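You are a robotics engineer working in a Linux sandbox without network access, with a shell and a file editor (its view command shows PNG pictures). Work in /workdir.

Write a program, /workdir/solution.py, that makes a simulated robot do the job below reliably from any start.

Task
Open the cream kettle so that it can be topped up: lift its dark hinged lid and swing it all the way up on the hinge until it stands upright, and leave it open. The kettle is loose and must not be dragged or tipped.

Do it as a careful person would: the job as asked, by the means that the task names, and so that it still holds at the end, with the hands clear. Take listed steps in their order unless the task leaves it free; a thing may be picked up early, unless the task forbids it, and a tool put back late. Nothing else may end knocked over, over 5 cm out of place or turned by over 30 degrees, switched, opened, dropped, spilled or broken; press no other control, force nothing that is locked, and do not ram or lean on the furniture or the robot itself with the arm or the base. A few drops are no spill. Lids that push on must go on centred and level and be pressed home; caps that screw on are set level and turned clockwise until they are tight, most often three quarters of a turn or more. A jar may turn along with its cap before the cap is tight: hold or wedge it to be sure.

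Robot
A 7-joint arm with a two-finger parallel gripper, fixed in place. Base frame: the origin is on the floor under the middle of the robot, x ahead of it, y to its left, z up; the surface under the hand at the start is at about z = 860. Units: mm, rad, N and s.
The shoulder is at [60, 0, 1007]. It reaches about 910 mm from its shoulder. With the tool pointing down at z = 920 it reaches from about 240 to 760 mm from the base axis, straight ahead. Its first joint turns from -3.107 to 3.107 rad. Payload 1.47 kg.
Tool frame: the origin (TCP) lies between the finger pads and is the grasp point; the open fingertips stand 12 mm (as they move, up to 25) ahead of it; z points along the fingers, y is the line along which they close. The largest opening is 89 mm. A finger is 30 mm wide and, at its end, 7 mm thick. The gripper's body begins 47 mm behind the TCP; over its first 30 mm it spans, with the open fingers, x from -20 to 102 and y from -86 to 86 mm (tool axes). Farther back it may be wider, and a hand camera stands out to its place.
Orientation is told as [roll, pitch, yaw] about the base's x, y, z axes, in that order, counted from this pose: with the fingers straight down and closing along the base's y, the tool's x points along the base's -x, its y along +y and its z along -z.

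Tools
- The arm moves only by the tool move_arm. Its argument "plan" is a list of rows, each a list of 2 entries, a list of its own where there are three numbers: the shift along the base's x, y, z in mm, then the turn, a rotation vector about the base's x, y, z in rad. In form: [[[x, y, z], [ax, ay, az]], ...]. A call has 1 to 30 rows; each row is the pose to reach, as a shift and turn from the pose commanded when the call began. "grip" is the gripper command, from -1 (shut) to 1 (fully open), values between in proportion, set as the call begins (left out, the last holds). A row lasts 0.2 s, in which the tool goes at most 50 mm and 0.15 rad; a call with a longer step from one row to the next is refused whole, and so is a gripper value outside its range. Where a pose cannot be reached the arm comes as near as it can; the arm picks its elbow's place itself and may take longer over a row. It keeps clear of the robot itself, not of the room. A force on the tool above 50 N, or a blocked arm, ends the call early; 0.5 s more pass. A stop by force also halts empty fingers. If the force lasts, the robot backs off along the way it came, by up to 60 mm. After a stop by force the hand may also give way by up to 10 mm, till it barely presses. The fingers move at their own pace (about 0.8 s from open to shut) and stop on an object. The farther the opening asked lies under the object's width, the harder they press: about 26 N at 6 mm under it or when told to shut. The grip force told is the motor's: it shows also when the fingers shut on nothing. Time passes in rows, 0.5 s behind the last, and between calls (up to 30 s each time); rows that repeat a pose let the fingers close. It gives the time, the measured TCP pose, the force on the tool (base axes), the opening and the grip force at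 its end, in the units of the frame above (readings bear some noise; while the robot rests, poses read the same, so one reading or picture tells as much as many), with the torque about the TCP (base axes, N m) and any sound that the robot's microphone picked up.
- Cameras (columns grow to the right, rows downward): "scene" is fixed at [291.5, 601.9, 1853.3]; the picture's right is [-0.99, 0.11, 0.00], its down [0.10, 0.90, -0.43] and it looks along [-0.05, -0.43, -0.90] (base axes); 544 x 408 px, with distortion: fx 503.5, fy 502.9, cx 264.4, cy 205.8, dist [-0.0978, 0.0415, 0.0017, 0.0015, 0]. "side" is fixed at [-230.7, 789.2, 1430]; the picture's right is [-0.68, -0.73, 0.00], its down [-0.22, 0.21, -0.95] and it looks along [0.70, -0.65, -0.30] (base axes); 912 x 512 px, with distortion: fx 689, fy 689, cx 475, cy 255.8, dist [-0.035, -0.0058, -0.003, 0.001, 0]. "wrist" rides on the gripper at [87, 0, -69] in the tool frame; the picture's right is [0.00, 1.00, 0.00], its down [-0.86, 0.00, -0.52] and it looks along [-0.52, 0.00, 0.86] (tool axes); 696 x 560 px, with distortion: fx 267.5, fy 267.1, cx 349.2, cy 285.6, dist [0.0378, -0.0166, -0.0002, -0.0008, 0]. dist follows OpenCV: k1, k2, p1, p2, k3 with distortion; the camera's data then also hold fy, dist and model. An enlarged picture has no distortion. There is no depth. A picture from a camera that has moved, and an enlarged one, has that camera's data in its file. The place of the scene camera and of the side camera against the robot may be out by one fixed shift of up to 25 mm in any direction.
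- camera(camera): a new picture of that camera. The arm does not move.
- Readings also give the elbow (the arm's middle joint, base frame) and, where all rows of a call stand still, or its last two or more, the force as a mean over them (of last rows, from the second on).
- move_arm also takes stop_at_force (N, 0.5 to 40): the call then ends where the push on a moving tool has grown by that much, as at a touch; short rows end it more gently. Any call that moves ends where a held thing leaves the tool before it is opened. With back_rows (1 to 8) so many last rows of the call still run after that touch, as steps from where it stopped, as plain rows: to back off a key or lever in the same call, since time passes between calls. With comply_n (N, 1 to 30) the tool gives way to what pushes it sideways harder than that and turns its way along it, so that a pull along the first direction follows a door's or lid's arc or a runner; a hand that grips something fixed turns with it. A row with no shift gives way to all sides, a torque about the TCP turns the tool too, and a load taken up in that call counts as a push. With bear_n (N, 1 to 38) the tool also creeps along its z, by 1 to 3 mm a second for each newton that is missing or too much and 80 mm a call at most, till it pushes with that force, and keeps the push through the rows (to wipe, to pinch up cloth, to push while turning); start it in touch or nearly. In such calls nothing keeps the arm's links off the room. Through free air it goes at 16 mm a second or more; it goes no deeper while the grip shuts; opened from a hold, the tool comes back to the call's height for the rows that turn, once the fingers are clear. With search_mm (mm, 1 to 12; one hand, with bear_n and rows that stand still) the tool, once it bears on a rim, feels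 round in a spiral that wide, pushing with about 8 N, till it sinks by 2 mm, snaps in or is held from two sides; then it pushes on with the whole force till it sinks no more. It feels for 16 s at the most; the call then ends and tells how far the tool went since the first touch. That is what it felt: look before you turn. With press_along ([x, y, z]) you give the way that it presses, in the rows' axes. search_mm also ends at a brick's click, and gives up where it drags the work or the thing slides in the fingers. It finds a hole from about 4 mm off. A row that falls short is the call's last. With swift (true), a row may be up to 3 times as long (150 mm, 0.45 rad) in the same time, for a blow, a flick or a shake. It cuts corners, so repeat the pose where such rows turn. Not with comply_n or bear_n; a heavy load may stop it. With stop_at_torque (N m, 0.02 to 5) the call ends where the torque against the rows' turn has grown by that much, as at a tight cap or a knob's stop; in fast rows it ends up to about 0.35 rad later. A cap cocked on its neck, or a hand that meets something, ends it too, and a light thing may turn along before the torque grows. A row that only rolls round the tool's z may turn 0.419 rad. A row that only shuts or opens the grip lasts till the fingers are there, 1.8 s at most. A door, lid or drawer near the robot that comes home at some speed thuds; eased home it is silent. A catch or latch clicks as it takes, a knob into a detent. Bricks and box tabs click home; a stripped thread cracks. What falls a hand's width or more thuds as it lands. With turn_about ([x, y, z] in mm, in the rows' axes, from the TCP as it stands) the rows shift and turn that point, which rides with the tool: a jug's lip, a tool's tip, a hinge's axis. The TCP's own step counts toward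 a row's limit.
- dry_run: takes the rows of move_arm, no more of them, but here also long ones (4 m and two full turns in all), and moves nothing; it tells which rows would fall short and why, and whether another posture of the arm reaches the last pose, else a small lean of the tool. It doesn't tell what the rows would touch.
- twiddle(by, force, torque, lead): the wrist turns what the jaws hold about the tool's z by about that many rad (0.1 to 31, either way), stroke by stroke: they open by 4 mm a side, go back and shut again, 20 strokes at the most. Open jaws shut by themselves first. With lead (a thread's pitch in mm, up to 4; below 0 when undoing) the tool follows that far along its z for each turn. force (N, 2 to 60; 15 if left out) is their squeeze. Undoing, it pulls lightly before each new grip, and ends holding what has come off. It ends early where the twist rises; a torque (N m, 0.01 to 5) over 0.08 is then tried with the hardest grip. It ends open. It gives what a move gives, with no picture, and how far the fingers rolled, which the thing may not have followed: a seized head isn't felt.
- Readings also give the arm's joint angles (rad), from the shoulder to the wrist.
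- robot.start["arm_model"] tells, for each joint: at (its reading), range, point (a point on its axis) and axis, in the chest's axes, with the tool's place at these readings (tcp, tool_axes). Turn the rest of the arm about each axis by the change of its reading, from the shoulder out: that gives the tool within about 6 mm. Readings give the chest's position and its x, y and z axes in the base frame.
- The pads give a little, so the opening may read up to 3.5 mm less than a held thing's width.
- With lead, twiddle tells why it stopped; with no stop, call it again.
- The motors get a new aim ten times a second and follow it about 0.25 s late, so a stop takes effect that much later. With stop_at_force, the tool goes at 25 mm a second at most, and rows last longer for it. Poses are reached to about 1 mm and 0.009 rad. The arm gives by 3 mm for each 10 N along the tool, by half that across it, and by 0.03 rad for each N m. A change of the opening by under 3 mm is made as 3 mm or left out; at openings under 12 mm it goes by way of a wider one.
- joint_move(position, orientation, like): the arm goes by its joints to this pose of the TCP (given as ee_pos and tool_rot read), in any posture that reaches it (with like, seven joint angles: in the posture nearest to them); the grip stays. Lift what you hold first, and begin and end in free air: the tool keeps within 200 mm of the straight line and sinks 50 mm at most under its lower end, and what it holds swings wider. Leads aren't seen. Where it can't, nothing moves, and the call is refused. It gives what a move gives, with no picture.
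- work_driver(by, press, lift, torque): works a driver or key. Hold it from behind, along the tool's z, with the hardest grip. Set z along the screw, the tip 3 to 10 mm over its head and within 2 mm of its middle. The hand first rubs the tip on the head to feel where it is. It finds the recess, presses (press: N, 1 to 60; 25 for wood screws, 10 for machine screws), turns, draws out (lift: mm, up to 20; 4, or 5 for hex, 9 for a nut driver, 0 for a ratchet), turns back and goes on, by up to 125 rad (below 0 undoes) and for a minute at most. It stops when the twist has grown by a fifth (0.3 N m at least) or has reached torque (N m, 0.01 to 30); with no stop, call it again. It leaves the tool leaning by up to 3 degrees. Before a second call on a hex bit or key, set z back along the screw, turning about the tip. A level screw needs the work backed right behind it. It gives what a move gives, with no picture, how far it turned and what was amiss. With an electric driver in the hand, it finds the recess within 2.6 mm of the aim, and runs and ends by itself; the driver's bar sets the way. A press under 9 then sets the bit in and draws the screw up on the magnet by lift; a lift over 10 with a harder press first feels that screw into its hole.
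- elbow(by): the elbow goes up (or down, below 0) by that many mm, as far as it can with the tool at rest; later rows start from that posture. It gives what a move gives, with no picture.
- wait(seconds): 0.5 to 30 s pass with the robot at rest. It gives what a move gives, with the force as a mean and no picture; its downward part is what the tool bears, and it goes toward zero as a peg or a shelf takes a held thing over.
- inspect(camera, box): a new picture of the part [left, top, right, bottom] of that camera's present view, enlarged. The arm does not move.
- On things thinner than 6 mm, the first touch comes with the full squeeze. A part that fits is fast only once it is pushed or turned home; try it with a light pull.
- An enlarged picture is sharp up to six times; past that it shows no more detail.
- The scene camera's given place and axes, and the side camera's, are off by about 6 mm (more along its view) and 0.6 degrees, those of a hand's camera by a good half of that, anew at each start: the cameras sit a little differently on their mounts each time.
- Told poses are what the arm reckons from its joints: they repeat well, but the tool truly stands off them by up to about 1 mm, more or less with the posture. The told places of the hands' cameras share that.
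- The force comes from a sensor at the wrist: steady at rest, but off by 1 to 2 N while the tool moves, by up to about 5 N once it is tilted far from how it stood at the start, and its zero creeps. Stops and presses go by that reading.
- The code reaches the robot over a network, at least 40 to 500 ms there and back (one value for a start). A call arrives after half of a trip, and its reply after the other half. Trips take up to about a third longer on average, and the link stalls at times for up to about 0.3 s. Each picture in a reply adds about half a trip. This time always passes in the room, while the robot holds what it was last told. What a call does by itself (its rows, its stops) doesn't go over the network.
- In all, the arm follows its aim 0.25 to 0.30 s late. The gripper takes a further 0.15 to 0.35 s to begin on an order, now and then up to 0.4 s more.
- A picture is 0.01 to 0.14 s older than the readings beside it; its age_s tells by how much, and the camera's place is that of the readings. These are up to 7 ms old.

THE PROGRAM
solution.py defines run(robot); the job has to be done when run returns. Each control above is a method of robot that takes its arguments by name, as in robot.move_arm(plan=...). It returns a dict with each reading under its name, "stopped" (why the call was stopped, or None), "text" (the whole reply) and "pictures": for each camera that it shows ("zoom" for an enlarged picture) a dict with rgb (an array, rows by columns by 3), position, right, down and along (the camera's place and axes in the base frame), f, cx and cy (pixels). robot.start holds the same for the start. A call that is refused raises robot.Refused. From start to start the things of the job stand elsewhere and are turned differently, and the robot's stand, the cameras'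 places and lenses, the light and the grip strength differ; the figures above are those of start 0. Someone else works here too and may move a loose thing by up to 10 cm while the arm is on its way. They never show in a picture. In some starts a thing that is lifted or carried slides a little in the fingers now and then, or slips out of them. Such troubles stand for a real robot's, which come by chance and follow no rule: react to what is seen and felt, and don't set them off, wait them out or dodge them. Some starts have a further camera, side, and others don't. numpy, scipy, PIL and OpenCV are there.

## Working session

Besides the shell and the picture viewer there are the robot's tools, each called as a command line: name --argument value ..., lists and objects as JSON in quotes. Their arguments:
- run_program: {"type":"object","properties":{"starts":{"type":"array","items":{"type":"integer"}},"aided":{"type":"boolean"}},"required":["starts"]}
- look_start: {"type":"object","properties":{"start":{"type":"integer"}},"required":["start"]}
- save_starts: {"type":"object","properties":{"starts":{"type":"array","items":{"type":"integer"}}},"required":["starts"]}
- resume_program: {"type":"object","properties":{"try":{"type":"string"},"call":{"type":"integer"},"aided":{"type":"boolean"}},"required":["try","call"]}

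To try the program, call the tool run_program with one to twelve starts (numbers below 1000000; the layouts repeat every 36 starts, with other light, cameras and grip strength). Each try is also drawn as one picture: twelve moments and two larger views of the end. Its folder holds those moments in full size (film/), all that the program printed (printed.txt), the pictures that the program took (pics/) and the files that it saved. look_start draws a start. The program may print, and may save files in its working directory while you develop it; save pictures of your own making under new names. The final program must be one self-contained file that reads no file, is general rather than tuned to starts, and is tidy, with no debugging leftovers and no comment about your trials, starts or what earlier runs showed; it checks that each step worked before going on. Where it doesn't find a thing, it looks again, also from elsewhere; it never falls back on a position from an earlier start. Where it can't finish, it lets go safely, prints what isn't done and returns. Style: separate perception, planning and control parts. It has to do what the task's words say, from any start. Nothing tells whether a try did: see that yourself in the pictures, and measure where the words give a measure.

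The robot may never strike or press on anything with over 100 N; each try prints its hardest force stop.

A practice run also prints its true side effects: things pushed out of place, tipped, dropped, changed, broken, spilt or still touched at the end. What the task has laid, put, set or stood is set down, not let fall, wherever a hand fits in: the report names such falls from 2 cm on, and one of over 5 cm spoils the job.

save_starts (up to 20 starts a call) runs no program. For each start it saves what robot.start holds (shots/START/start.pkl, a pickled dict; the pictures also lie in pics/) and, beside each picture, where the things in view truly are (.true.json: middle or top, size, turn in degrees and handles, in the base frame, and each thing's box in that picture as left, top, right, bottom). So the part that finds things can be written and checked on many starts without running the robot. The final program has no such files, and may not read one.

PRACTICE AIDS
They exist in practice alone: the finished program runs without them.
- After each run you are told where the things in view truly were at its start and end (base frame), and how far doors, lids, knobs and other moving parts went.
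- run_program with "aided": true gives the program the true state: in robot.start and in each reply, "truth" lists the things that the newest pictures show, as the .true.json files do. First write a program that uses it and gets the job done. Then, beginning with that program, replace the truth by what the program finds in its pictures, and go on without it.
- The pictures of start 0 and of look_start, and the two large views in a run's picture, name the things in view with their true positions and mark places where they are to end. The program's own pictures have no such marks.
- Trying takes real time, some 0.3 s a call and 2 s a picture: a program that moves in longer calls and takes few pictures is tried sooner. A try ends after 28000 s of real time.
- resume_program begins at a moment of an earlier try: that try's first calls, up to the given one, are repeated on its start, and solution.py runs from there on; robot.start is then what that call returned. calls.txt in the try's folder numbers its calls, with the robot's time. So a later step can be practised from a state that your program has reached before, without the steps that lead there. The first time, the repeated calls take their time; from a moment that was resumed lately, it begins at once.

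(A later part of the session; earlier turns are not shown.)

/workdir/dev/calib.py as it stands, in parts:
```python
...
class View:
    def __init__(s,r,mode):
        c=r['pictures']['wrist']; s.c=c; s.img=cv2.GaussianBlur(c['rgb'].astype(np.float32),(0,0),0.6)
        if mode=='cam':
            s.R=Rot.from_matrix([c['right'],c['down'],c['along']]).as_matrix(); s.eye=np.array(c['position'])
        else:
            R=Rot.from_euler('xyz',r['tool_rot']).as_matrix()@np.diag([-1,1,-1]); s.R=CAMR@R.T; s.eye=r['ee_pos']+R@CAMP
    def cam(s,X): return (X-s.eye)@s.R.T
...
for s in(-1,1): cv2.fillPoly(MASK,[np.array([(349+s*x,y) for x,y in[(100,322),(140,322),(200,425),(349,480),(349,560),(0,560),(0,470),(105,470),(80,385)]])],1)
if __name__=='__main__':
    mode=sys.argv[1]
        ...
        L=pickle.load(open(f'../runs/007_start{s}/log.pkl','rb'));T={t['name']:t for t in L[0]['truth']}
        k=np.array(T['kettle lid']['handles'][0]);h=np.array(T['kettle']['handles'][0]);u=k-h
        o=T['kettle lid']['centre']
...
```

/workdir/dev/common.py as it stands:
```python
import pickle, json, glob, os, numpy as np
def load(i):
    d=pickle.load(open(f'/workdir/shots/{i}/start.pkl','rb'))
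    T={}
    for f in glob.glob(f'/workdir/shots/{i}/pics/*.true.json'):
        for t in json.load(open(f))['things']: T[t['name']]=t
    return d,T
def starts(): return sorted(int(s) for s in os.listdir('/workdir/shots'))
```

```bash
cd /workdir; cat > solution.py <<'E'
"""Open the hinged lid of a loose kettle and leave it standing upright.

Perception fits the outline of a kettle model to the pictures, planning picks a
hold on the lid's knob that the arm can carry round the hinge, and control
makes the moves and checks each one. Units are mm, rad and N; poses are 4x4.
"""
from collections import namedtuple
from itertools import product

import cv2
import numpy as np
from scipy.ndimage import maximum_filter
from scipy.spatial import ConvexHull
from scipy.spatial.transform import Rotation

# =============================================================================
# Geometry of the kettle and the hand
# =============================================================================

DEG = np.pi / 180
FINGERS_DOWN = np.diag([-1.0, 1.0, -1.0, 1.0])


def shifted(shift):
    pose = np.eye(4)
    pose[:3, 3] = shift
    return pose


def turned(rotvec):
    pose = np.eye(4)
    pose[:3, :3] = Rotation.from_rotvec(rotvec).as_matrix()
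    return pose


def carry(pose, points):
    return np.asarray(points) @ pose[:3, :3].T + pose[:3, 3]


def unit(vectors):
    return vectors / np.maximum(np.linalg.norm(vectors, axis=-1, keepdims=True), 1e-9)


def step_between(start, end):
    """Shift and rotation vector, in base axes, from one pose to another."""
    turn = Rotation.from_matrix(end[:3, :3] @ start[:3, :3].T).as_rotvec()
    return end[:3, 3] - start[:3, 3], turn


class Solid:
    """A convex part. Its tone is "dark", "cream" or None (no dependable colour)."""

    def __init__(self, points, tone=None, on_lid=False):
        hull = ConvexHull(points)
        self.corners = hull.points[hull.vertices]
        self.middle = self.corners.mean(0)
        self.radius = np.linalg.norm(self.corners - self.middle, axis=1).max()
        faces = np.unique(hull.equations.round(5), axis=0)
        self.normals, self.offsets = faces[:, :3], faces[:, 3]
        self.tone, self.on_lid = tone, on_lid

    def gap(self, points, limit):
        """A lower bound on the distance to the nearest of the points, up to limit."""
        near = points[np.linalg.norm(points - self.middle, axis=1) < self.radius + limit]
        return (near @ self.normals.T + self.offsets).max(1).min(initial=limit)

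    def entry(self, eye, targets, swell=0.0):
        """Where rays enter the part: 0 at the eye, 1 at the target, inf for a miss."""
        slope = (targets - eye) @ self.normals.T
        along = (swell - self.offsets - self.normals @ eye) / np.where(slope == 0, 1e-9, slope)
        enters = np.where(slope < 0, along, 0).max(1)
        leaves = np.where(slope >= 0, along, np.inf).min(1)
        return np.where(enters < leaves, enters, np.inf)

    def silhouette(self, eye, spacing):
        """Evenly spaced points on the outline seen from eye, and their outward directions."""
        sight = self.middle - eye
        flat = (self.corners - eye) @ np.linalg.svd(sight[None])[2].T
        flat = flat[:, 1:] / flat[:, :1] * np.linalg.norm(sight)
        first = ConvexHull(flat).vertices
        second = np.roll(first, -1)
        ends = np.r_[0, np.cumsum(np.linalg.norm(flat[second] - flat[first], axis=1))]
        stations = np.arange(spacing / 2, ends[-1], spacing)
        side = np.searchsorted(ends, stations) - 1
        share = (stations - ends[side]) / np.diff(ends)[side]
        edge = self.corners[second[side]] - self.corners[first[side]]
        points = self.corners[first[side]] + share[:, None] * edge
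        return points, outward_of(points, edge, eye, self.middle)


def outward_of(points, edge, eye, inside):
    """Directions across an edge and across the line of sight, away from inside."""
    across = unit(np.cross(edge, points - eye))
    return across * np.sign(((points - inside) * across).sum(1, keepdims=True))


def revolve(profile, x=0.0, sides=60):
    """Points of a body turned about an upright axis at x, from (radius, height) pairs."""
    angles = np.linspace(0, 2 * np.pi, sides, endpoint=False)
    return np.array([(x + r * np.cos(a), r * np.sin(a), z) for r, z in profile for a in angles])


def tube(path, depth, width):
    """Point sets of the straight pieces of an oval tube along a path in the xz plane."""
    runs = unit(np.diff(path, axis=0))
    headings = unit(np.vstack([runs[:1], runs[1:] + runs[:-1], runs[-1:]]))
    angles = np.linspace(0, 2 * np.pi, 20, endpoint=False)
    rings = [[(x - depth * dz * np.cos(a), width * np.sin(a), z + depth * dx * np.cos(a))
              for a in angles] for (x, z), (dx, dz) in zip(path, headings)]
    return [near + far for near, far in zip(rings, rings[1:])]


def lid_shape():
    """A shallow dome, cut off straight on the spout's side."""
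    dome = revolve([(58.7, 196.0), (58.7, 199.7), (55.7, 202.7), (35, 205.5), (8, 207)])
    dome[:, 0] = np.minimum(dome[:, 0], 0.729 * np.hypot(dome[:, 0], dome[:, 1]))
    return dome


# Kettle frame: origin under the body's axis, x toward the spout, z up.
HINGE = np.array([-61.5, 0.0, 199.0])
KNOB = np.array([12.8, 0.0, 222.0])
RIM_HEIGHT, RIM_RADIUS, SHUT_HEIGHT = 198.0, 58.0, 227.0
LID_OPEN = 82 * DEG
LID_UPRIGHT = 79 * DEG
KNOB_WIDTHS = (19.0, 29.0)

KNOB_HEAD = Solid(revolve([(7, 217), (11, 219), (12, 222), (11, 225), (8, 226.5)], KNOB[0], 24),
                  "dark", on_lid=True)
LID = Solid(lid_shape(), "dark", on_lid=True)
HINGE_PIN = Solid(revolve([(3.4, -13.8), (3.4, 13.8)], sides=16)[:, [0, 2, 1]] + HINGE, "dark")
MOUTH = Solid(revolve([(56.5, 195), (56.5, 196)]), "dark")
BODY = Solid(revolve([(78.3, 22.5), (69.6, 105), (60.1, 193)]), "cream")
FOOT = Solid(revolve([(78, 0), (78, 16)], sides=36))
SPOUT = Solid([(x, side * y, z) for x, y in [(80, 5), (75, 13), (54, 29), (41, 40)]
               for side in (-1, 1) for z in (193, 196.5)] + [(62, 0, 150)])
HANDLE = [Solid(piece, "dark") for piece in tube(
    [(-55.1, 176.5), (-98.3, 181.0), (-109.7, 175.8), (-117.0, 168.4), (-121.5, 157.9),
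     (-125.8, 68.7), (-121.5, 57.8), (-115.9, 50.2), (-106.1, 45.4), (-70.1, 35.5)], 10.7, 11.4)]
KETTLE_PARTS = [KNOB_HEAD, LID, HINGE_PIN, MOUTH, BODY, FOOT, SPOUT] + HANDLE


class Kettle(namedtuple("Kettle", "x y z yaw lid")):
    """Where the kettle stands and how far its lid is open."""

    def frame(self, on_lid=False):
        body = shifted(self[:3]) @ turned([0, 0, self.yaw])
        if on_lid:
            return body @ shifted(HINGE) @ turned([0, -self.lid, 0]) @ shifted(-HINGE)
        return body

    def with_lid(self, angle):
        return self._replace(lid=angle)

    def knob(self):
        return carry(self.frame(on_lid=True), KNOB)

    def gap(self, points, limit, but=None):
        """How near the points come to the kettle, up to limit, leaving out one part."""
        local = {lid: carry(np.linalg.inv(self.frame(lid)), points) for lid in (False, True)}
        return min(part.gap(local[part.on_lid], limit) for part in KETTLE_PARTS if part is not but)

    def distance_to(self, other):
        """How far the knob or the hinge lies from that of another estimate."""
        here, there = (carry(k.frame(on_lid=True), [KNOB, HINGE]) for k in (self, other))
        return np.linalg.norm(here - there, axis=1).max()


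def block(front, back, spacing=9.0):
    """Points on the faces of a tapered block; each end is (x from, x to, y from, y to, z)."""
    ends = np.array([front, back], float)
    sizes = [np.ptp(ends[:, 0:2]), np.ptp(ends[:, 2:4]), np.ptp(ends[:, 4])]
    grid = np.array(list(product(*(np.linspace(0, 1, int(s / spacing) + 2) for s in sizes))))
    u, v, w = grid[((grid == 0) | (grid == 1)).any(1)].T
    x0, x1, y0, y1, z = (ends[0] + w[:, None] * (ends[1] - ends[0])).T
    return np.column_stack([x0 + u * (x1 - x0), y0 + v * (y1 - y0), z])


def both_sides(*blocks):
    return [points * [1, side, 1] for points in blocks for side in (-1, 1)]


# The hand, in the tool frame.
OPEN_FINGERS = both_sides(block((-15, 15, 44, 52, 12), (-15, 15, 44, 58, -30)),
                          block((-18, 18, 47, 72, -27), (-18, 18, 30, 86, -70)))
SHUT_FINGERS = both_sides(block((-15, 15, 12, 36, 25), (-15, 15, 12, 44, -17), 5.0),
                          block((-18, 18, 15, 60, -15), (-18, 18, 15, 70, -50)))
PALM = block((-21, 21, -40, 40, -45), (-38, 38, -56, 56, -95))
WRIST = block((-38, 38, -56, 56, -95), (-50, 50, -56, 56, -290), 16.0)
HAND_CAMERA = block((70, 115, -20, 20, -55), (35, 115, -20, 20, -135), 12.0)
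OPEN_HAND = np.vstack(OPEN_FINGERS + [PALM, WRIST, HAND_CAMERA])
WORKING_HAND = np.vstack([OPEN_HAND] + SHUT_FINGERS)
HAND_IN_VIEW = [Solid(points) for points in OPEN_FINGERS + [PALM]]

# Straight edges of a fully open finger that the hand camera sees against the room.
FINGER_MIDDLE = np.array([0.0, 48.0, -8.0])
FINGER_EDGES = [((15, 52.0, -1), (15, 52.0, 10), 6), ((15, 48, 11.3), (15, 50.3, 11.3), 3),
                ((12, 44.4, 11.3), (-11, 44.4, 11.3), 10),
                ((-14.5, 44.4, 8), (-14.5, 44.4, -24), 16)]


# =============================================================================
# Perception
# =============================================================================

# Mixes of red, green and blue that rise on leaving a part of the given tone.
CONTRAST = {"dark": (1.0, 0.0, -0.5), "cream": (0.6, 0.0, -1.0)}
OUTLINE_SPACING = {"dark": 3.0, "cream": 8.0}
EDGE_STRENGTH = 14.0
EDGE_NOISE = 0.6
MOUNT_SPREAD = np.array([3.0, 3.0, 3.0, 0.005, 0.005, 0.005])
KETTLE_SPREAD = np.array([40.0, 40.0, 8.0, 0.3, 0.05])

Outline = namedtuple("Outline", "points outward contrast on_lid")
Sighting = namedtuple("Sighting", "kettle matched share doubt")


def join_outlines(pieces):
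    return Outline(*(np.concatenate(column) for column in zip(*pieces)))


def sample(image, pixels):
    """Colours at a 2D array of pixel positions."""
    return cv2.remap(image, pixels.astype(np.float32), None, cv2.INTER_CUBIC,
                     borderMode=cv2.BORDER_REPLICATE)


def camera_pose(picture):
    axes = np.column_stack([picture["right"], picture["down"], picture["along"]])
    return shifted(picture["position"]) @ turned(Rotation.from_matrix(axes).as_rotvec())


class View:
    """A picture with its lens and place. A mount is a small correction to that place."""

    def __init__(self, picture):
        self.image = cv2.GaussianBlur(np.asarray(picture["rgb"], np.float32), (0, 0), 0.6)
        self.told = camera_pose(picture)
        self.focal = np.array([picture["f"], picture.get("fy", picture["f"])])
        self.centre = np.array([picture["cx"], picture["cy"]])
        self.distortion = picture.get("dist", np.zeros(5))
        self.mount = np.zeros(6)
        self.mount_certainty = np.diag(MOUNT_SPREAD ** -2)
        self.tool = None

    def pose(self, mount=None):
        mount = self.mount if mount is None else mount
        return self.told @ shifted(mount[:3]) @ turned(mount[3:])

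    def pixels(self, points, mount=None):
        local = carry(np.linalg.inv(self.pose(mount)), points)
        depth = np.maximum(local[..., 2], 1.0)
        x, y = local[..., 0] / depth, local[..., 1] / depth
        k1, k2, p1, p2, k3 = self.distortion
        r2 = np.minimum(x * x + y * y, 3.0)
        gain = 1 + r2 * (k1 + r2 * (k2 + r2 * k3))
        bent = np.stack([x * gain + 2 * p1 * x * y + p2 * (r2 + 2 * x * x),
                         y * gain + 2 * p2 * x * y + p1 * (r2 + 2 * y * y)], axis=-1)
        return self.centre + self.focal * bent

    def shows(self, pixels):
        height, width = self.image.shape[:2]
        return ((pixels > 3) & (pixels < [width - 4, height - 4])).all(-1)

    def find_edges(self, pixels, normals, contrast, reach):
        """Offsets along the normals to the strongest fitting edge, and where there is one."""
        offsets = np.arange(-reach - 1, reach + 1.01, 0.25)
        lines = pixels[:, None] + offsets[:, None] * normals[:, None]
        sideways = normals[:, None, ::-1] * [-1, 1]
        colours = np.mean([sample(self.image, lines + s * sideways) for s in (-1.5, 0, 1.5)], 0)
        profile = (colours * contrast[:, None]).sum(2)
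        rise, offsets = profile[:, 8:] - profile[:, :-8], offsets[4:-4]
        peak = rise.argmax(1)
        inner = np.clip(peak, 1, len(offsets) - 2)
        before, top, after = (rise[np.arange(len(rise)), inner + k] for k in (-1, 0, 1))
        fraction = 0.5 * (before - after) / np.minimum(before - 2 * top + after, -1e-6)
        found = (peak == inner) & (top > EDGE_STRENGTH)
        return offsets[inner] + 0.25 * np.clip(fraction, -1, 1), found


def fit_outline(view, trace, project, guess, certainty, reaches):
    """Pull a model onto a picture's edges by robust least squares, coarse to fine.

    trace(state) gives the model's outline and project(state, outline, margin) its
    pixels. Returns the state, its information matrix, and which of the outline's
    points lie on an edge.
    """
    state, information, matched = guess.copy(), certainty, np.zeros(1, bool)
    nudges = 1e-3 * np.diag(np.diag(certainty) ** -0.5)
    for reach in reaches:
        outline = trace(state)
        if len(outline.points) < 12:
            return state, certainty, np.zeros(1, bool)
        pixels = project(state, outline, 0.0)
        normals = unit(project(state, outline, 0.5) - pixels)
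        offsets, found = view.find_edges(pixels, normals, outline.contrast, reach)
        slopes = np.column_stack([
            ((project(state + nudge, outline, 0.0) - pixels) * normals).sum(1) / nudge.sum()
            for nudge in nudges])
        change = np.zeros_like(state)
        for tolerance in np.geomspace(reach, reach / 5, 6):
            weights = found / (1 + ((slopes @ change - offsets) / tolerance) ** 2)
            weighted = slopes.T * weights / max(EDGE_NOISE, reach / 3) ** 2
            information = weighted @ slopes + certainty
            change = np.linalg.solve(information, weighted @ offsets + certainty @ (guess - state))
        state = state + change
        matched = found & (np.abs(slopes @ change - offsets) < 1.2)
    return state, information, matched


def fit_mount(view):
    """The hand camera's true seat, from the open fingers in a view posed in the tool frame."""
    eye, pieces = view.told[:3, 3], []
    for (first, last, count), side in product(FINGER_EDGES, ([1, -1, 1], [1, 1, 1])):
        points = np.linspace(first, last, count) * side
        outward = outward_of(points, points[-1] - points[0], eye, FINGER_MIDDLE * side)
        pieces.append((points, outward, [CONTRAST["dark"]] * count, [False] * count))
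    fingers = join_outlines(pieces)

    def project(mount, outline, margin):
        return view.pixels(outline.points + margin * outline.outward, mount)

    mount, certainty, matched = fit_outline(view, lambda _: fingers, project, view.mount,
                                            view.mount_certainty, (22, 12, 6, 3, 2))
    return (mount, certainty) if matched.mean() > 0.5 else (view.mount, view.mount_certainty)


def kettle_outline(view, kettle, mount=None):
    """The kettle's edges that this view shows against a background of another tone."""
    eye = view.pose(mount)[:3, 3]
    to_room = {lid: kettle.frame(lid) for lid in (False, True)}
    to_part = {lid: np.linalg.inv(frame) for lid, frame in to_room.items()}
    pieces = []
    for part in KETTLE_PARTS:
        if part.tone:
            points, outward = part.silhouette(carry(to_part[part.on_lid], eye),
                                              OUTLINE_SPACING[part.tone])
            pieces.append((points, outward, [CONTRAST[part.tone]] * len(points),
                           [part.on_lid] * len(points)))
    outline = join_outlines(pieces)
    keep = view.shows(view.pixels(outline_in_room(kettle, outline, 0.0)))
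    for margin in (0.5, 3.0):
        beside = outline_in_room(kettle, outline, margin)
        entries = np.array([part.entry(carry(to_part[part.on_lid], eye),
                                       carry(to_part[part.on_lid], beside))
                            for part in KETTLE_PARTS])
        before_body = (entries.argmin(0) == KETTLE_PARTS.index(BODY)) & (entries.min(0) > 0.99)
        keep &= np.isinf(entries.min(0)) | before_body
    if view.tool is not None:
        to_tool = np.linalg.inv(view.tool)
        targets = carry(to_tool, outline_in_room(kettle, outline, 0.0))
        for part in HAND_IN_VIEW:
            keep &= np.isinf(part.entry(carry(to_tool, eye), targets, swell=2.0))
    return Outline(*(column[keep] for column in outline))


def outline_in_room(kettle, outline, margin):
    points = outline.points + margin * outline.outward
    return np.where(outline.on_lid[:, None], carry(kettle.frame(on_lid=True), points),
                    carry(kettle.frame(), points))


def fit_kettle(view, guess):
    """Refine a rough pose of the kettle and tell how well the picture bears it out."""
    def trace(state):
        return kettle_outline(view, Kettle(*state[:5]), state[5:])

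    def project(state, outline, margin):
        return view.pixels(outline_in_room(Kettle(*state[:5]), outline, margin), state[5:])

    certainty = np.diag(np.r_[KETTLE_SPREAD ** -2, np.zeros(6)])
    certainty[5:, 5:] = view.mount_certainty
    pixels_per_mm = view.focal[0] / np.linalg.norm(guess.knob() - view.told[:3, 3])
    reaches = [max(2.0, round(mm * pixels_per_mm)) for mm in (14, 9, 5, 2.5, 1, 1)]
    state, information, matched = fit_outline(view, trace, project, np.r_[guess, view.mount],
                                              certainty, reaches)
    doubt = np.sqrt(np.trace(np.linalg.inv(information)[:3, :3]))
    return Sighting(Kettle(*state[:5]), matched.sum(), matched.mean(), doubt)


def is_convincing(sighting):
    return sighting.matched >= 70 and sighting.share >= 0.6


def best_sighting(view, guesses):
    """The best convincing fit that starts from one of the guesses, or None."""
    sightings = filter(is_convincing, (fit_kettle(view, guess) for guess in guesses))
    return max(sightings, key=lambda s: s.matched * s.share, default=None)


def dark_discs(view, middle, span, count=5):
    """Places within span of middle where a dark disc of the rim's size and height shows."""
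    steps = np.arange(-span, span, 6.0)
    places = np.stack(np.meshgrid(steps, steps, [0.0]), axis=-1)[:, :, 0] + middle
    shade = cv2.GaussianBlur(view.image @ np.float32(CONTRAST["dark"]), (0, 0), 1.0)
    shade = np.log(np.maximum(shade, 0) + 25)
    score = np.zeros(places.shape[:2])
    for ring in revolve([(RIM_RADIUS - 9, RIM_HEIGHT), (RIM_RADIUS + 10, RIM_HEIGHT)],
                        sides=16).reshape(2, -1, 3).swapaxes(0, 1):
        inner, outer = (view.pixels(places + offset) for offset in ring)
        rise = np.clip(sample(shade, outer) - sample(shade, inner), -0.5, 1.0)
        score += rise * (view.shows(inner) & view.shows(outer))
    peaks = (score == maximum_filter(score, 11)) & (score > 3)
    return places[peaks][np.argsort(-score[peaks])[:count]]


def likeliest_heading(view, place, lid):
    """The kettle near a place whose outline separates the picture's tones best."""
    nearby = np.array(list(product(range(-12, 13, 4), range(-12, 13, 4), [0])))
    best, best_score = Kettle(*place, 0.0, lid), -np.inf
    for yaw in np.arange(0, 360, 10) * DEG:
        kettle = Kettle(*place, yaw, lid)
        outline = kettle_outline(view, kettle)
        if len(outline.points) == 0:
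            continue
        inner, outer = (
            sample(view.image, view.pixels(outline_in_room(kettle, outline, m) + nearby[:, None]))
            for m in (-7.0, 7.0))
        rise = ((outer - inner) * outline.contrast).sum(2)
        scores = (np.clip(rise / 70, 0, 1) - 0.5).sum(1)
        if scores.max() > best_score:
            best, best_score = Kettle(*(place + nearby[scores.argmax()]), yaw, lid), scores.max()
    return best


def search_kettle(view, middle, span):
    """Look for the kettle, shut or open, standing within span of middle."""
    for place in dark_discs(view, middle, span):
        sighting = best_sighting(view, [likeliest_heading(view, place, lid)
                                        for lid in (0.0, LID_OPEN)])
        if sighting:
            return sighting
    return None


class Eyes:
    """Finds the kettle in pictures, and keeps the hand camera calibrated on the fingers."""

    def __init__(self, start_picture, start_tool, table_height):
        self.seat = np.linalg.inv(start_tool) @ camera_pose(start_picture)
        self.hand_images = [View(start_picture).image]
        self.table_middle = np.array([300.0, 0.0, table_height])

    def hand_view(self, picture):
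        """The fingers keep their place in the picture, so a mean picture shows them best."""
        view, fingers = View(picture), View(picture)
        self.hand_images.append(view.image)
        fingers.image, fingers.told = np.mean(self.hand_images, axis=0), self.seat
        view.mount, view.mount_certainty = fit_mount(fingers)
        view.tool = view.told @ np.linalg.inv(self.seat)
        return view

    def view(self, camera, picture):
        return self.hand_view(picture) if camera == "wrist" else View(picture)

    def find(self, view, expected=None):
        """A sighting of the kettle, tried first where it is expected; None if there is none."""
        if expected is None:
            return search_kettle(view, self.table_middle, 950.0)
        return (best_sighting(view, [expected.with_lid(0.0), expected.with_lid(LID_OPEN)])
                or search_kettle(view, np.array(expected[:3]), 200.0))
E
cd dev; cat > t_start.py <<'E'
import sys,time; sys.path.insert(0,'/workdir')
from solution import *
from common import *
def truthk(T):
    l=T['kettle lid'];p=np.array(l['pivot']);a=np.array(l['axis']);yaw=np.arctan2(a[0],-a[1])
    if abs(l['now'])<.5:
        u=np.array(l['handles'][0])-T['kettle']['handles'][0]; y2=np.arctan2(u[1],u[0]); yaw=y2+0.5*((yaw-y2+np.pi)%(2*np.pi)-np.pi)
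    u=np.array([np.cos(yaw),np.sin(yaw),0])
    o=np.mean([p+61.5*u,np.array(T['kettle']['centre'])+31.5*u],0)
    return Kettle(o[0],o[1],860,yaw,l['now']*DEG)
def tool(d): return shifted(d['ee_pos'])@turned(Rotation.from_euler('xyz',d['tool_rot']).as_rotvec())@FINGERS_DOWN
def err(s,k):
    if s is None: return 'NONE'
    e=np.subtract(s.kettle,k); e[3]=(e[3]+np.pi)%(2*np.pi)-np.pi; e[3:]/=DEG
    return '%6.1f %6.1f %6.1f | %5.1f %5.1f  n%3d sh%.2f d%.1f'%(*e,s.matched,s.share,s.doubt)
if __name__=='__main__':
  for i in ([int(a) for a in sys.argv[1:]] or starts()):
    d,T=load(i);k=truthk(T);E=Eyes(d['pictures']['wrist'],tool(d),860);out=[]
    for c in ['scene','side','wrist']:
        if c not in d['pictures']: continue
        t=time.time();v=E.view(c,d['pictures'][c]);s=E.find(v);out.append('%-52s %.1fs'%(err(s,k),time.time()-t))
    print('%2d'%i,' '.join(out),np.round(v.mount[:3],1),flush=True)
E
export OMP_NUM_THREADS=1; python3 t_start.py
```

```text
 0   -8.0   -4.7   17.3 |  -0.6  -0.3  n175 sh0.94 d6.3 0.9s NONE                                                 4.1s   -2.8   -0.3   -0.9 |   0.1   0.1  n181 sh0.80 d2.5 1.0s [-0.7 -1.6 -5.1]
 1    3.3   -5.0    4.8 |   0.4   1.4  n205 sh0.98 d5.9 0.9s    9.3    1.1    6.1 |  -0.0  -0.3  n204 sh0.94 d6.9 1.0s    2.2   -1.2   -0.9 |  -1.5  -0.7  n113 sh0.95 d2.2 1.0s [-2.8  0.4 -8.7]
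 2   -2.6    5.3    7.6 |  -0.3   0.4  n213 sh0.96 d5.8 1.0s   -8.2    1.1    7.8 |   0.2   0.3  n197 sh0.84 d6.5 1.8s   -1.9   -0.0    0.0 |   0.3   0.4  n138 sh0.96 d1.6 1.1s [-1.7  0.3  0.6]
 3    0.4   -2.8   13.4 |  -0.2   1.8  n196 sh0.94 d5.9 1.0s   -9.5   -4.1    3.7 |  -0.7   0.5  n219 sh0.73 d6.9 1.0s   -0.4    0.9    0.0 |   0.4   0.1  n162 sh0.99 d2.1 1.0s [-0.9  3.2 -0.9]
 4    6.3    6.1   -7.9 |  -0.7  -0.3  n227 sh1.00 d6.2 1.0s   10.7    6.2    4.4 |  -0.1  -0.5  n190 sh0.89 d6.7 1.9s NONE                                                 4.2s [1.  1.5 2. ]
 5    5.9   -8.8    6.6 |   0.5  -0.8  n195 sh0.94 d6.1 1.0s   -1.5   -3.0    8.5 |  -0.0   0.4  n222 sh0.99 d6.8 1.1s   -0.7   -2.3    3.1 |   0.3  -0.5  n126 sh0.96 d2.8 1.1s [ 2.5 -1.3  1.3]
 6    4.0    0.1   10.7 |  -0.1   1.0  n186 sh0.82 d5.7 1.0s   -9.9    7.1    6.6 |  -0.7   0.3  n214 sh0.72 d6.7 1.0s   -1.1    0.5   -1.5 |   0.2  -0.1  n204 sh0.96 d1.8 1.1s [-3.2 -0.1 -0.5]
 7   -5.7    3.0   11.5 |  -0.3  -0.1  n222 sh0.96 d6.1 1.0s    0.3    4.0    9.3 |  -0.0   0.1  n125 sh0.99 d6.3 1.9s NONE                                                 4.5s [-3.9 -3.7  4.9]
 8    5.8   -5.4    5.5 |   0.3  -1.8  n194 sh0.92 d6.1 1.1s    0.9   -4.7    8.0 |  -1.3   0.1  n204 sh0.80 d6.6 1.1s   -5.2    0.1    0.4 |   0.0   0.9  n154 sh0.97 d2.0 1.8s [-0.9  0.6  2.7]
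 9   -9.0    1.0    1.0 |  -0.5   0.2  n200 sh0.96 d6.0 1.0s    0.8   -6.7    3.1 |   0.0  -0.5  n208 sh0.95 d6.6 1.0s   -0.1   -0.1   -0.8 |   0.8   0.4  n131 sh0.98 d4.0 1.8s [ 0.5 -1.8 -2.4]
10    4.9   -9.5    7.6 |   0.1   0.7  n191 sh0.92 d8.6 1.0s    2.6   11.5   10.1 |  -0.4  -0.1  n253 sh0.97 d7.4 1.1s NONE                                                 4.2s [ 0.  -2.7 -7.7]
11   -0.1  -11.8   14.7 |  -0.3   1.1  n173 sh0.95 d6.3 1.0s   -8.8   -7.9   12.9 |  -0.0  -0.6  n201 sh0.81 d6.7 1.1s   -0.4   -1.9    1.2 |   0.1  -0.7  n216 sh0.97 d1.4 1.1s [-5.2  0.5  2.8]
12   -4.2  -10.8    5.4 |  -0.6   0.9  n177 sh0.96 d6.0 1.0s NONE                                                 4.2s   -2.7   -1.0    1.6 |  -0.0  -0.5  n230 sh0.92 d1.6 1.0s [-4.8 -0.2 -5.9]
13   13.7   -7.2   11.5 |  -0.3  -0.4  n207 sh0.97 d6.0 1.0s    9.1   -4.3    6.0 |   0.3  -0.6  n195 sh0.91 d6.6 1.0s   -2.9   -0.5   -0.6 |   0.2   1.0  n111 sh0.87 d2.5 1.0s [ 3.1  1.5 -1. ]
14   -2.2    0.2   -7.4 |   0.1   1.5  n194 sh0.98 d5.9 1.0s    3.8   -1.9   12.2 |   0.2   0.2  n246 sh0.95 d6.1 1.0s    1.6    0.6   -3.2 |  -0.3  -0.5  n136 sh0.96 d2.8 1.1s [ 2.3 -0.2  0.9]
15    2.9    0.5   14.5 |   0.1  -2.5  n138 sh0.67 d6.0 1.0s NONE                                                 4.2s   -1.1   -0.6    0.3 |   0.0  -0.1  n222 sh0.97 d1.2 1.1s [-0.4 -0.6 -1.3]
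16   -0.8   -4.4   18.9 |   0.7   1.2  n181 sh0.96 d6.2 1.0s    0.1   -3.9   10.6 |   0.2   0.2  n184 sh0.88 d6.3 1.0s NONE                                                 4.1s [1.4 0.8 2.2]
17   -6.1   -7.5    0.7 |  -0.1  -0.4  n204 sh0.97 d5.9 1.0s   -4.1   -3.6    6.1 |   0.3   0.7  n260 sh0.88 d6.4 1.0s NONE                                                 4.3s [-1.  -1.5 -1.2]
18   -2.7   -3.1    9.4 |  -0.6  -0.8  n202 sh0.99 d6.3 1.0s   -1.1   -9.8   16.0 |  -0.8  -0.5  n167 sh0.84 d6.1 1.0s   -3.2   -1.2    0.4 |  -0.4   0.6  n142 sh0.85 d3.3 1.9s [-0.5 -0.9  4.7]
19   -3.8    1.4   11.6 |   0.2  -0.4  n223 sh0.99 d6.4 1.0s   -4.2    4.6   11.7 |  -0.5  -0.2  n226 sh0.92 d6.6 1.0s   -1.1   -0.7   -1.2 |  -0.8  -0.5  n194 sh0.88 d2.5 1.1s [ 4.   3.1 -7.2]
20    1.1   -7.9   11.8 |  -0.1   0.3  n203 sh0.96 d5.8 1.0s   12.0    0.4   14.5 |  -0.3   0.5  n200 sh0.80 d5.9 1.1s   -2.4   -1.4    1.2 |  -0.1  -0.8  n237 sh0.95 d1.7 1.1s [ 2.3 -1.  -4.5]
21   13.1   -0.6    6.1 |  -0.5  -0.0  n195 sh0.98 d6.1 1.0s   13.5    4.7    9.8 |  -0.0   0.1  n115 sh0.69 d6.3 1.1s    0.0    0.6   -2.7 |  -0.4   0.6  n223 sh0.83 d1.6 1.1s [ 0.1 -2.2  2.8]
22    7.7  -10.7    2.4 |   0.1  -1.0  n224 sh0.99 d6.0 1.0s   -7.3  -10.9   10.4 |  -2.1   1.6  n171 sh0.65 d7.0 1.0s    3.7    2.4   -7.0 |  -0.3   0.2  n 97 sh0.91 d4.8 1.0s [-1.7  1.7  2.6]
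23   -4.2    0.6   14.3 |  -0.7   0.1  n214 sh0.99 d5.8 1.1s   10.7   -0.9    9.0 |  -0.6   0.4  n190 sh0.90 d6.0 1.1s   -0.4    0.6   -1.9 |  -0.3  -0.9  n187 sh0.83 d2.0 2.0s [0.6 2.7 5.6]
36   -2.3   -4.3    7.9 |   0.9  -0.4  n187 sh0.94 d6.1 1.1s   -9.1   -3.6   11.7 |   0.3  -0.2  n231 sh0.92 d6.6 1.1s   -1.3   -1.1    0.9 |   0.6   0.4  n214 sh0.96 d1.0 1.2s [-0.9  1.7  4.5]
37    0.2   -0.0    1.9 |   0.4  -1.1  n207 sh0.99 d7.6 1.1s    5.6    4.9    9.8 |  -0.3   0.1  n182 sh0.94 d6.2 1.1s   -2.0    1.8    0.6 |   0.5   0.6  n210 sh0.91 d1.9 1.1s [ 0.3  3.  -0.9]
38   -2.3    4.2    3.9 |   0.3   1.5  n175 sh0.95 d6.0 1.0s NONE                                                 4.4s   -0.7   -1.2   -0.1 |   0.1   0.5  n221 sh0.98 d0.9 1.1s [ 0.5 -1.3 -0.5]
39    0.3   10.1   14.9 |   0.9   2.7  n204 sh0.98 d5.7 1.1s    7.2   -2.1    6.9 |  -0.2  -0.3  n265 sh0.92 d6.8 1.1s   -1.0   -1.1   -0.1 |   0.3  -0.2  n213 sh0.95 d1.9 1.9s [ 0.3 -0.9 -5.4]
40    3.7   -6.4   11.8 |  -0.0   0.5  n223 sh1.00 d5.9 1.0s   -2.1   -6.7   10.8 |   0.1   0.0  n104 sh0.74 d6.7 1.1s   -0.3   -3.6    0.1 |   0.4   0.8  n154 sh1.00 d1.9 1.2s [-1.2  1.2  2.7]
41  -11.5    1.3   -0.2 |   0.5   0.7  n224 sh0.99 d6.5 1.1s   -6.3   -6.7    9.8 |   0.1  -0.0  n208 sh0.95 d6.6 1.1s    2.8    2.6   -1.6 |   0.4   0.2  n182 sh0.86 d3.7 1.1s [ 1.7 -0.5  1.1]
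42   -3.7  -10.3    7.9 |   0.0  -0.2  n206 sh0.97 d6.3 1.1s  -10.0   -9.6    5.2 |   0.3  -0.7  n242 sh0.96 d6.6 1.1s   -2.9   -1.9   -1.2 |  -0.0  -0.1  n220 sh0.92 d2.0 1.2s [-1.1 -1.3 -3.1]
43    5.5   -6.9   18.2 |  -0.5   0.2  n196 sh0.97 d6.0 1.1s    5.1   -2.3   10.9 |   0.1  -0.5  n241 sh0.93 d6.9 1.1s   -0.9   -1.8    0.6 |   0.1  -0.3  n241 sh0.95 d1.0 1.2s [ 3.5  1.5 -8.1]
44   -2.3  -11.1   16.0 |   0.3   0.5  n198 sh0.96 d6.1 1.0s   -3.7   -2.7    9.4 |   0.2   0.1  n205 sh0.85 d6.1 1.1s    0.1   -1.7    0.6 |   0.0  -0.2  n204 sh0.98 d1.3 2.9s [ 1.8 -2.5  3.5]
45   -0.5    7.6    8.6 |   0.4   0.4  n184 sh0.97 d6.2 1.1s    2.2    6.1   10.0 |  -0.0   0.0  n248 sh0.97 d8.2 1.1s   -2.9   -0.6    1.2 |   0.6   0.4  n252 sh0.95 d1.6 1.1s [ 0.4 -4.7  3.2]
46   -6.0    0.8   15.0 |  -0.7  -1.5  n188 sh0.94 d6.7 1.0s    4.4   -1.2    9.7 |  -0.1  -0.4  n284 sh0.95 d7.4 1.1s NONE                                                 4.5s [0.6 3.7 4.7]
47    6.9    1.0   16.6 |  -0.4  -0.6  n203 sh0.98 d6.0 1.1s    7.5  -10.4   12.1 |   0.2  -0.0  n267 sh0.96 d6.5 1.1s   -0.7   -4.2    0.3 |  -0.2   1.0  n207 sh0.94 d1.6 1.1s [0.9 1.3 0.8]
48  -10.1   10.0   11.8 |   0.2  -0.2  n199 sh0.96 d6.0 1.1s  -10.4    4.0    6.6 |  -0.1  -3.3  n145 sh0.63 d7.7 2.9s   -4.3    0.9   -1.2 |   0.1  -0.9  n178 sh0.95 d2.4 1.1s [-1.9  1.   1.4]
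49    3.3   -2.0   11.8 |   0.6   0.8  n178 sh0.96 d6.2 1.1s NONE                                                 4.7s   -3.9   -0.8   -0.0 |  -0.1  -0.2  n131 sh0.80 d2.7 1.1s [-3.5 -3.8  0.8]
50    1.0   -5.0   -3.9 |  -0.0   0.3  n163 sh0.93 d6.7 1.1s   -0.8   -5.9   11.3 |   0.3  -0.0  n244 sh0.95 d6.2 1.0s   -4.3   -1.8    1.6 |  -0.5   1.1  n150 sh0.92 d2.0 1.1s [ 0.2 -0.6  2.8]
51   -0.5    8.9   10.5 |   0.7   1.6  n192 sh0.96 d7.6 1.1s    2.3    6.7    7.2 | -13.9   0.2  n 82 sh0.69 d6.2 1.1s   -2.5    0.2    0.9 |  -0.0  -0.5  n207 sh0.93 d1.3 1.2s [2.4 3.8 2.9]
```

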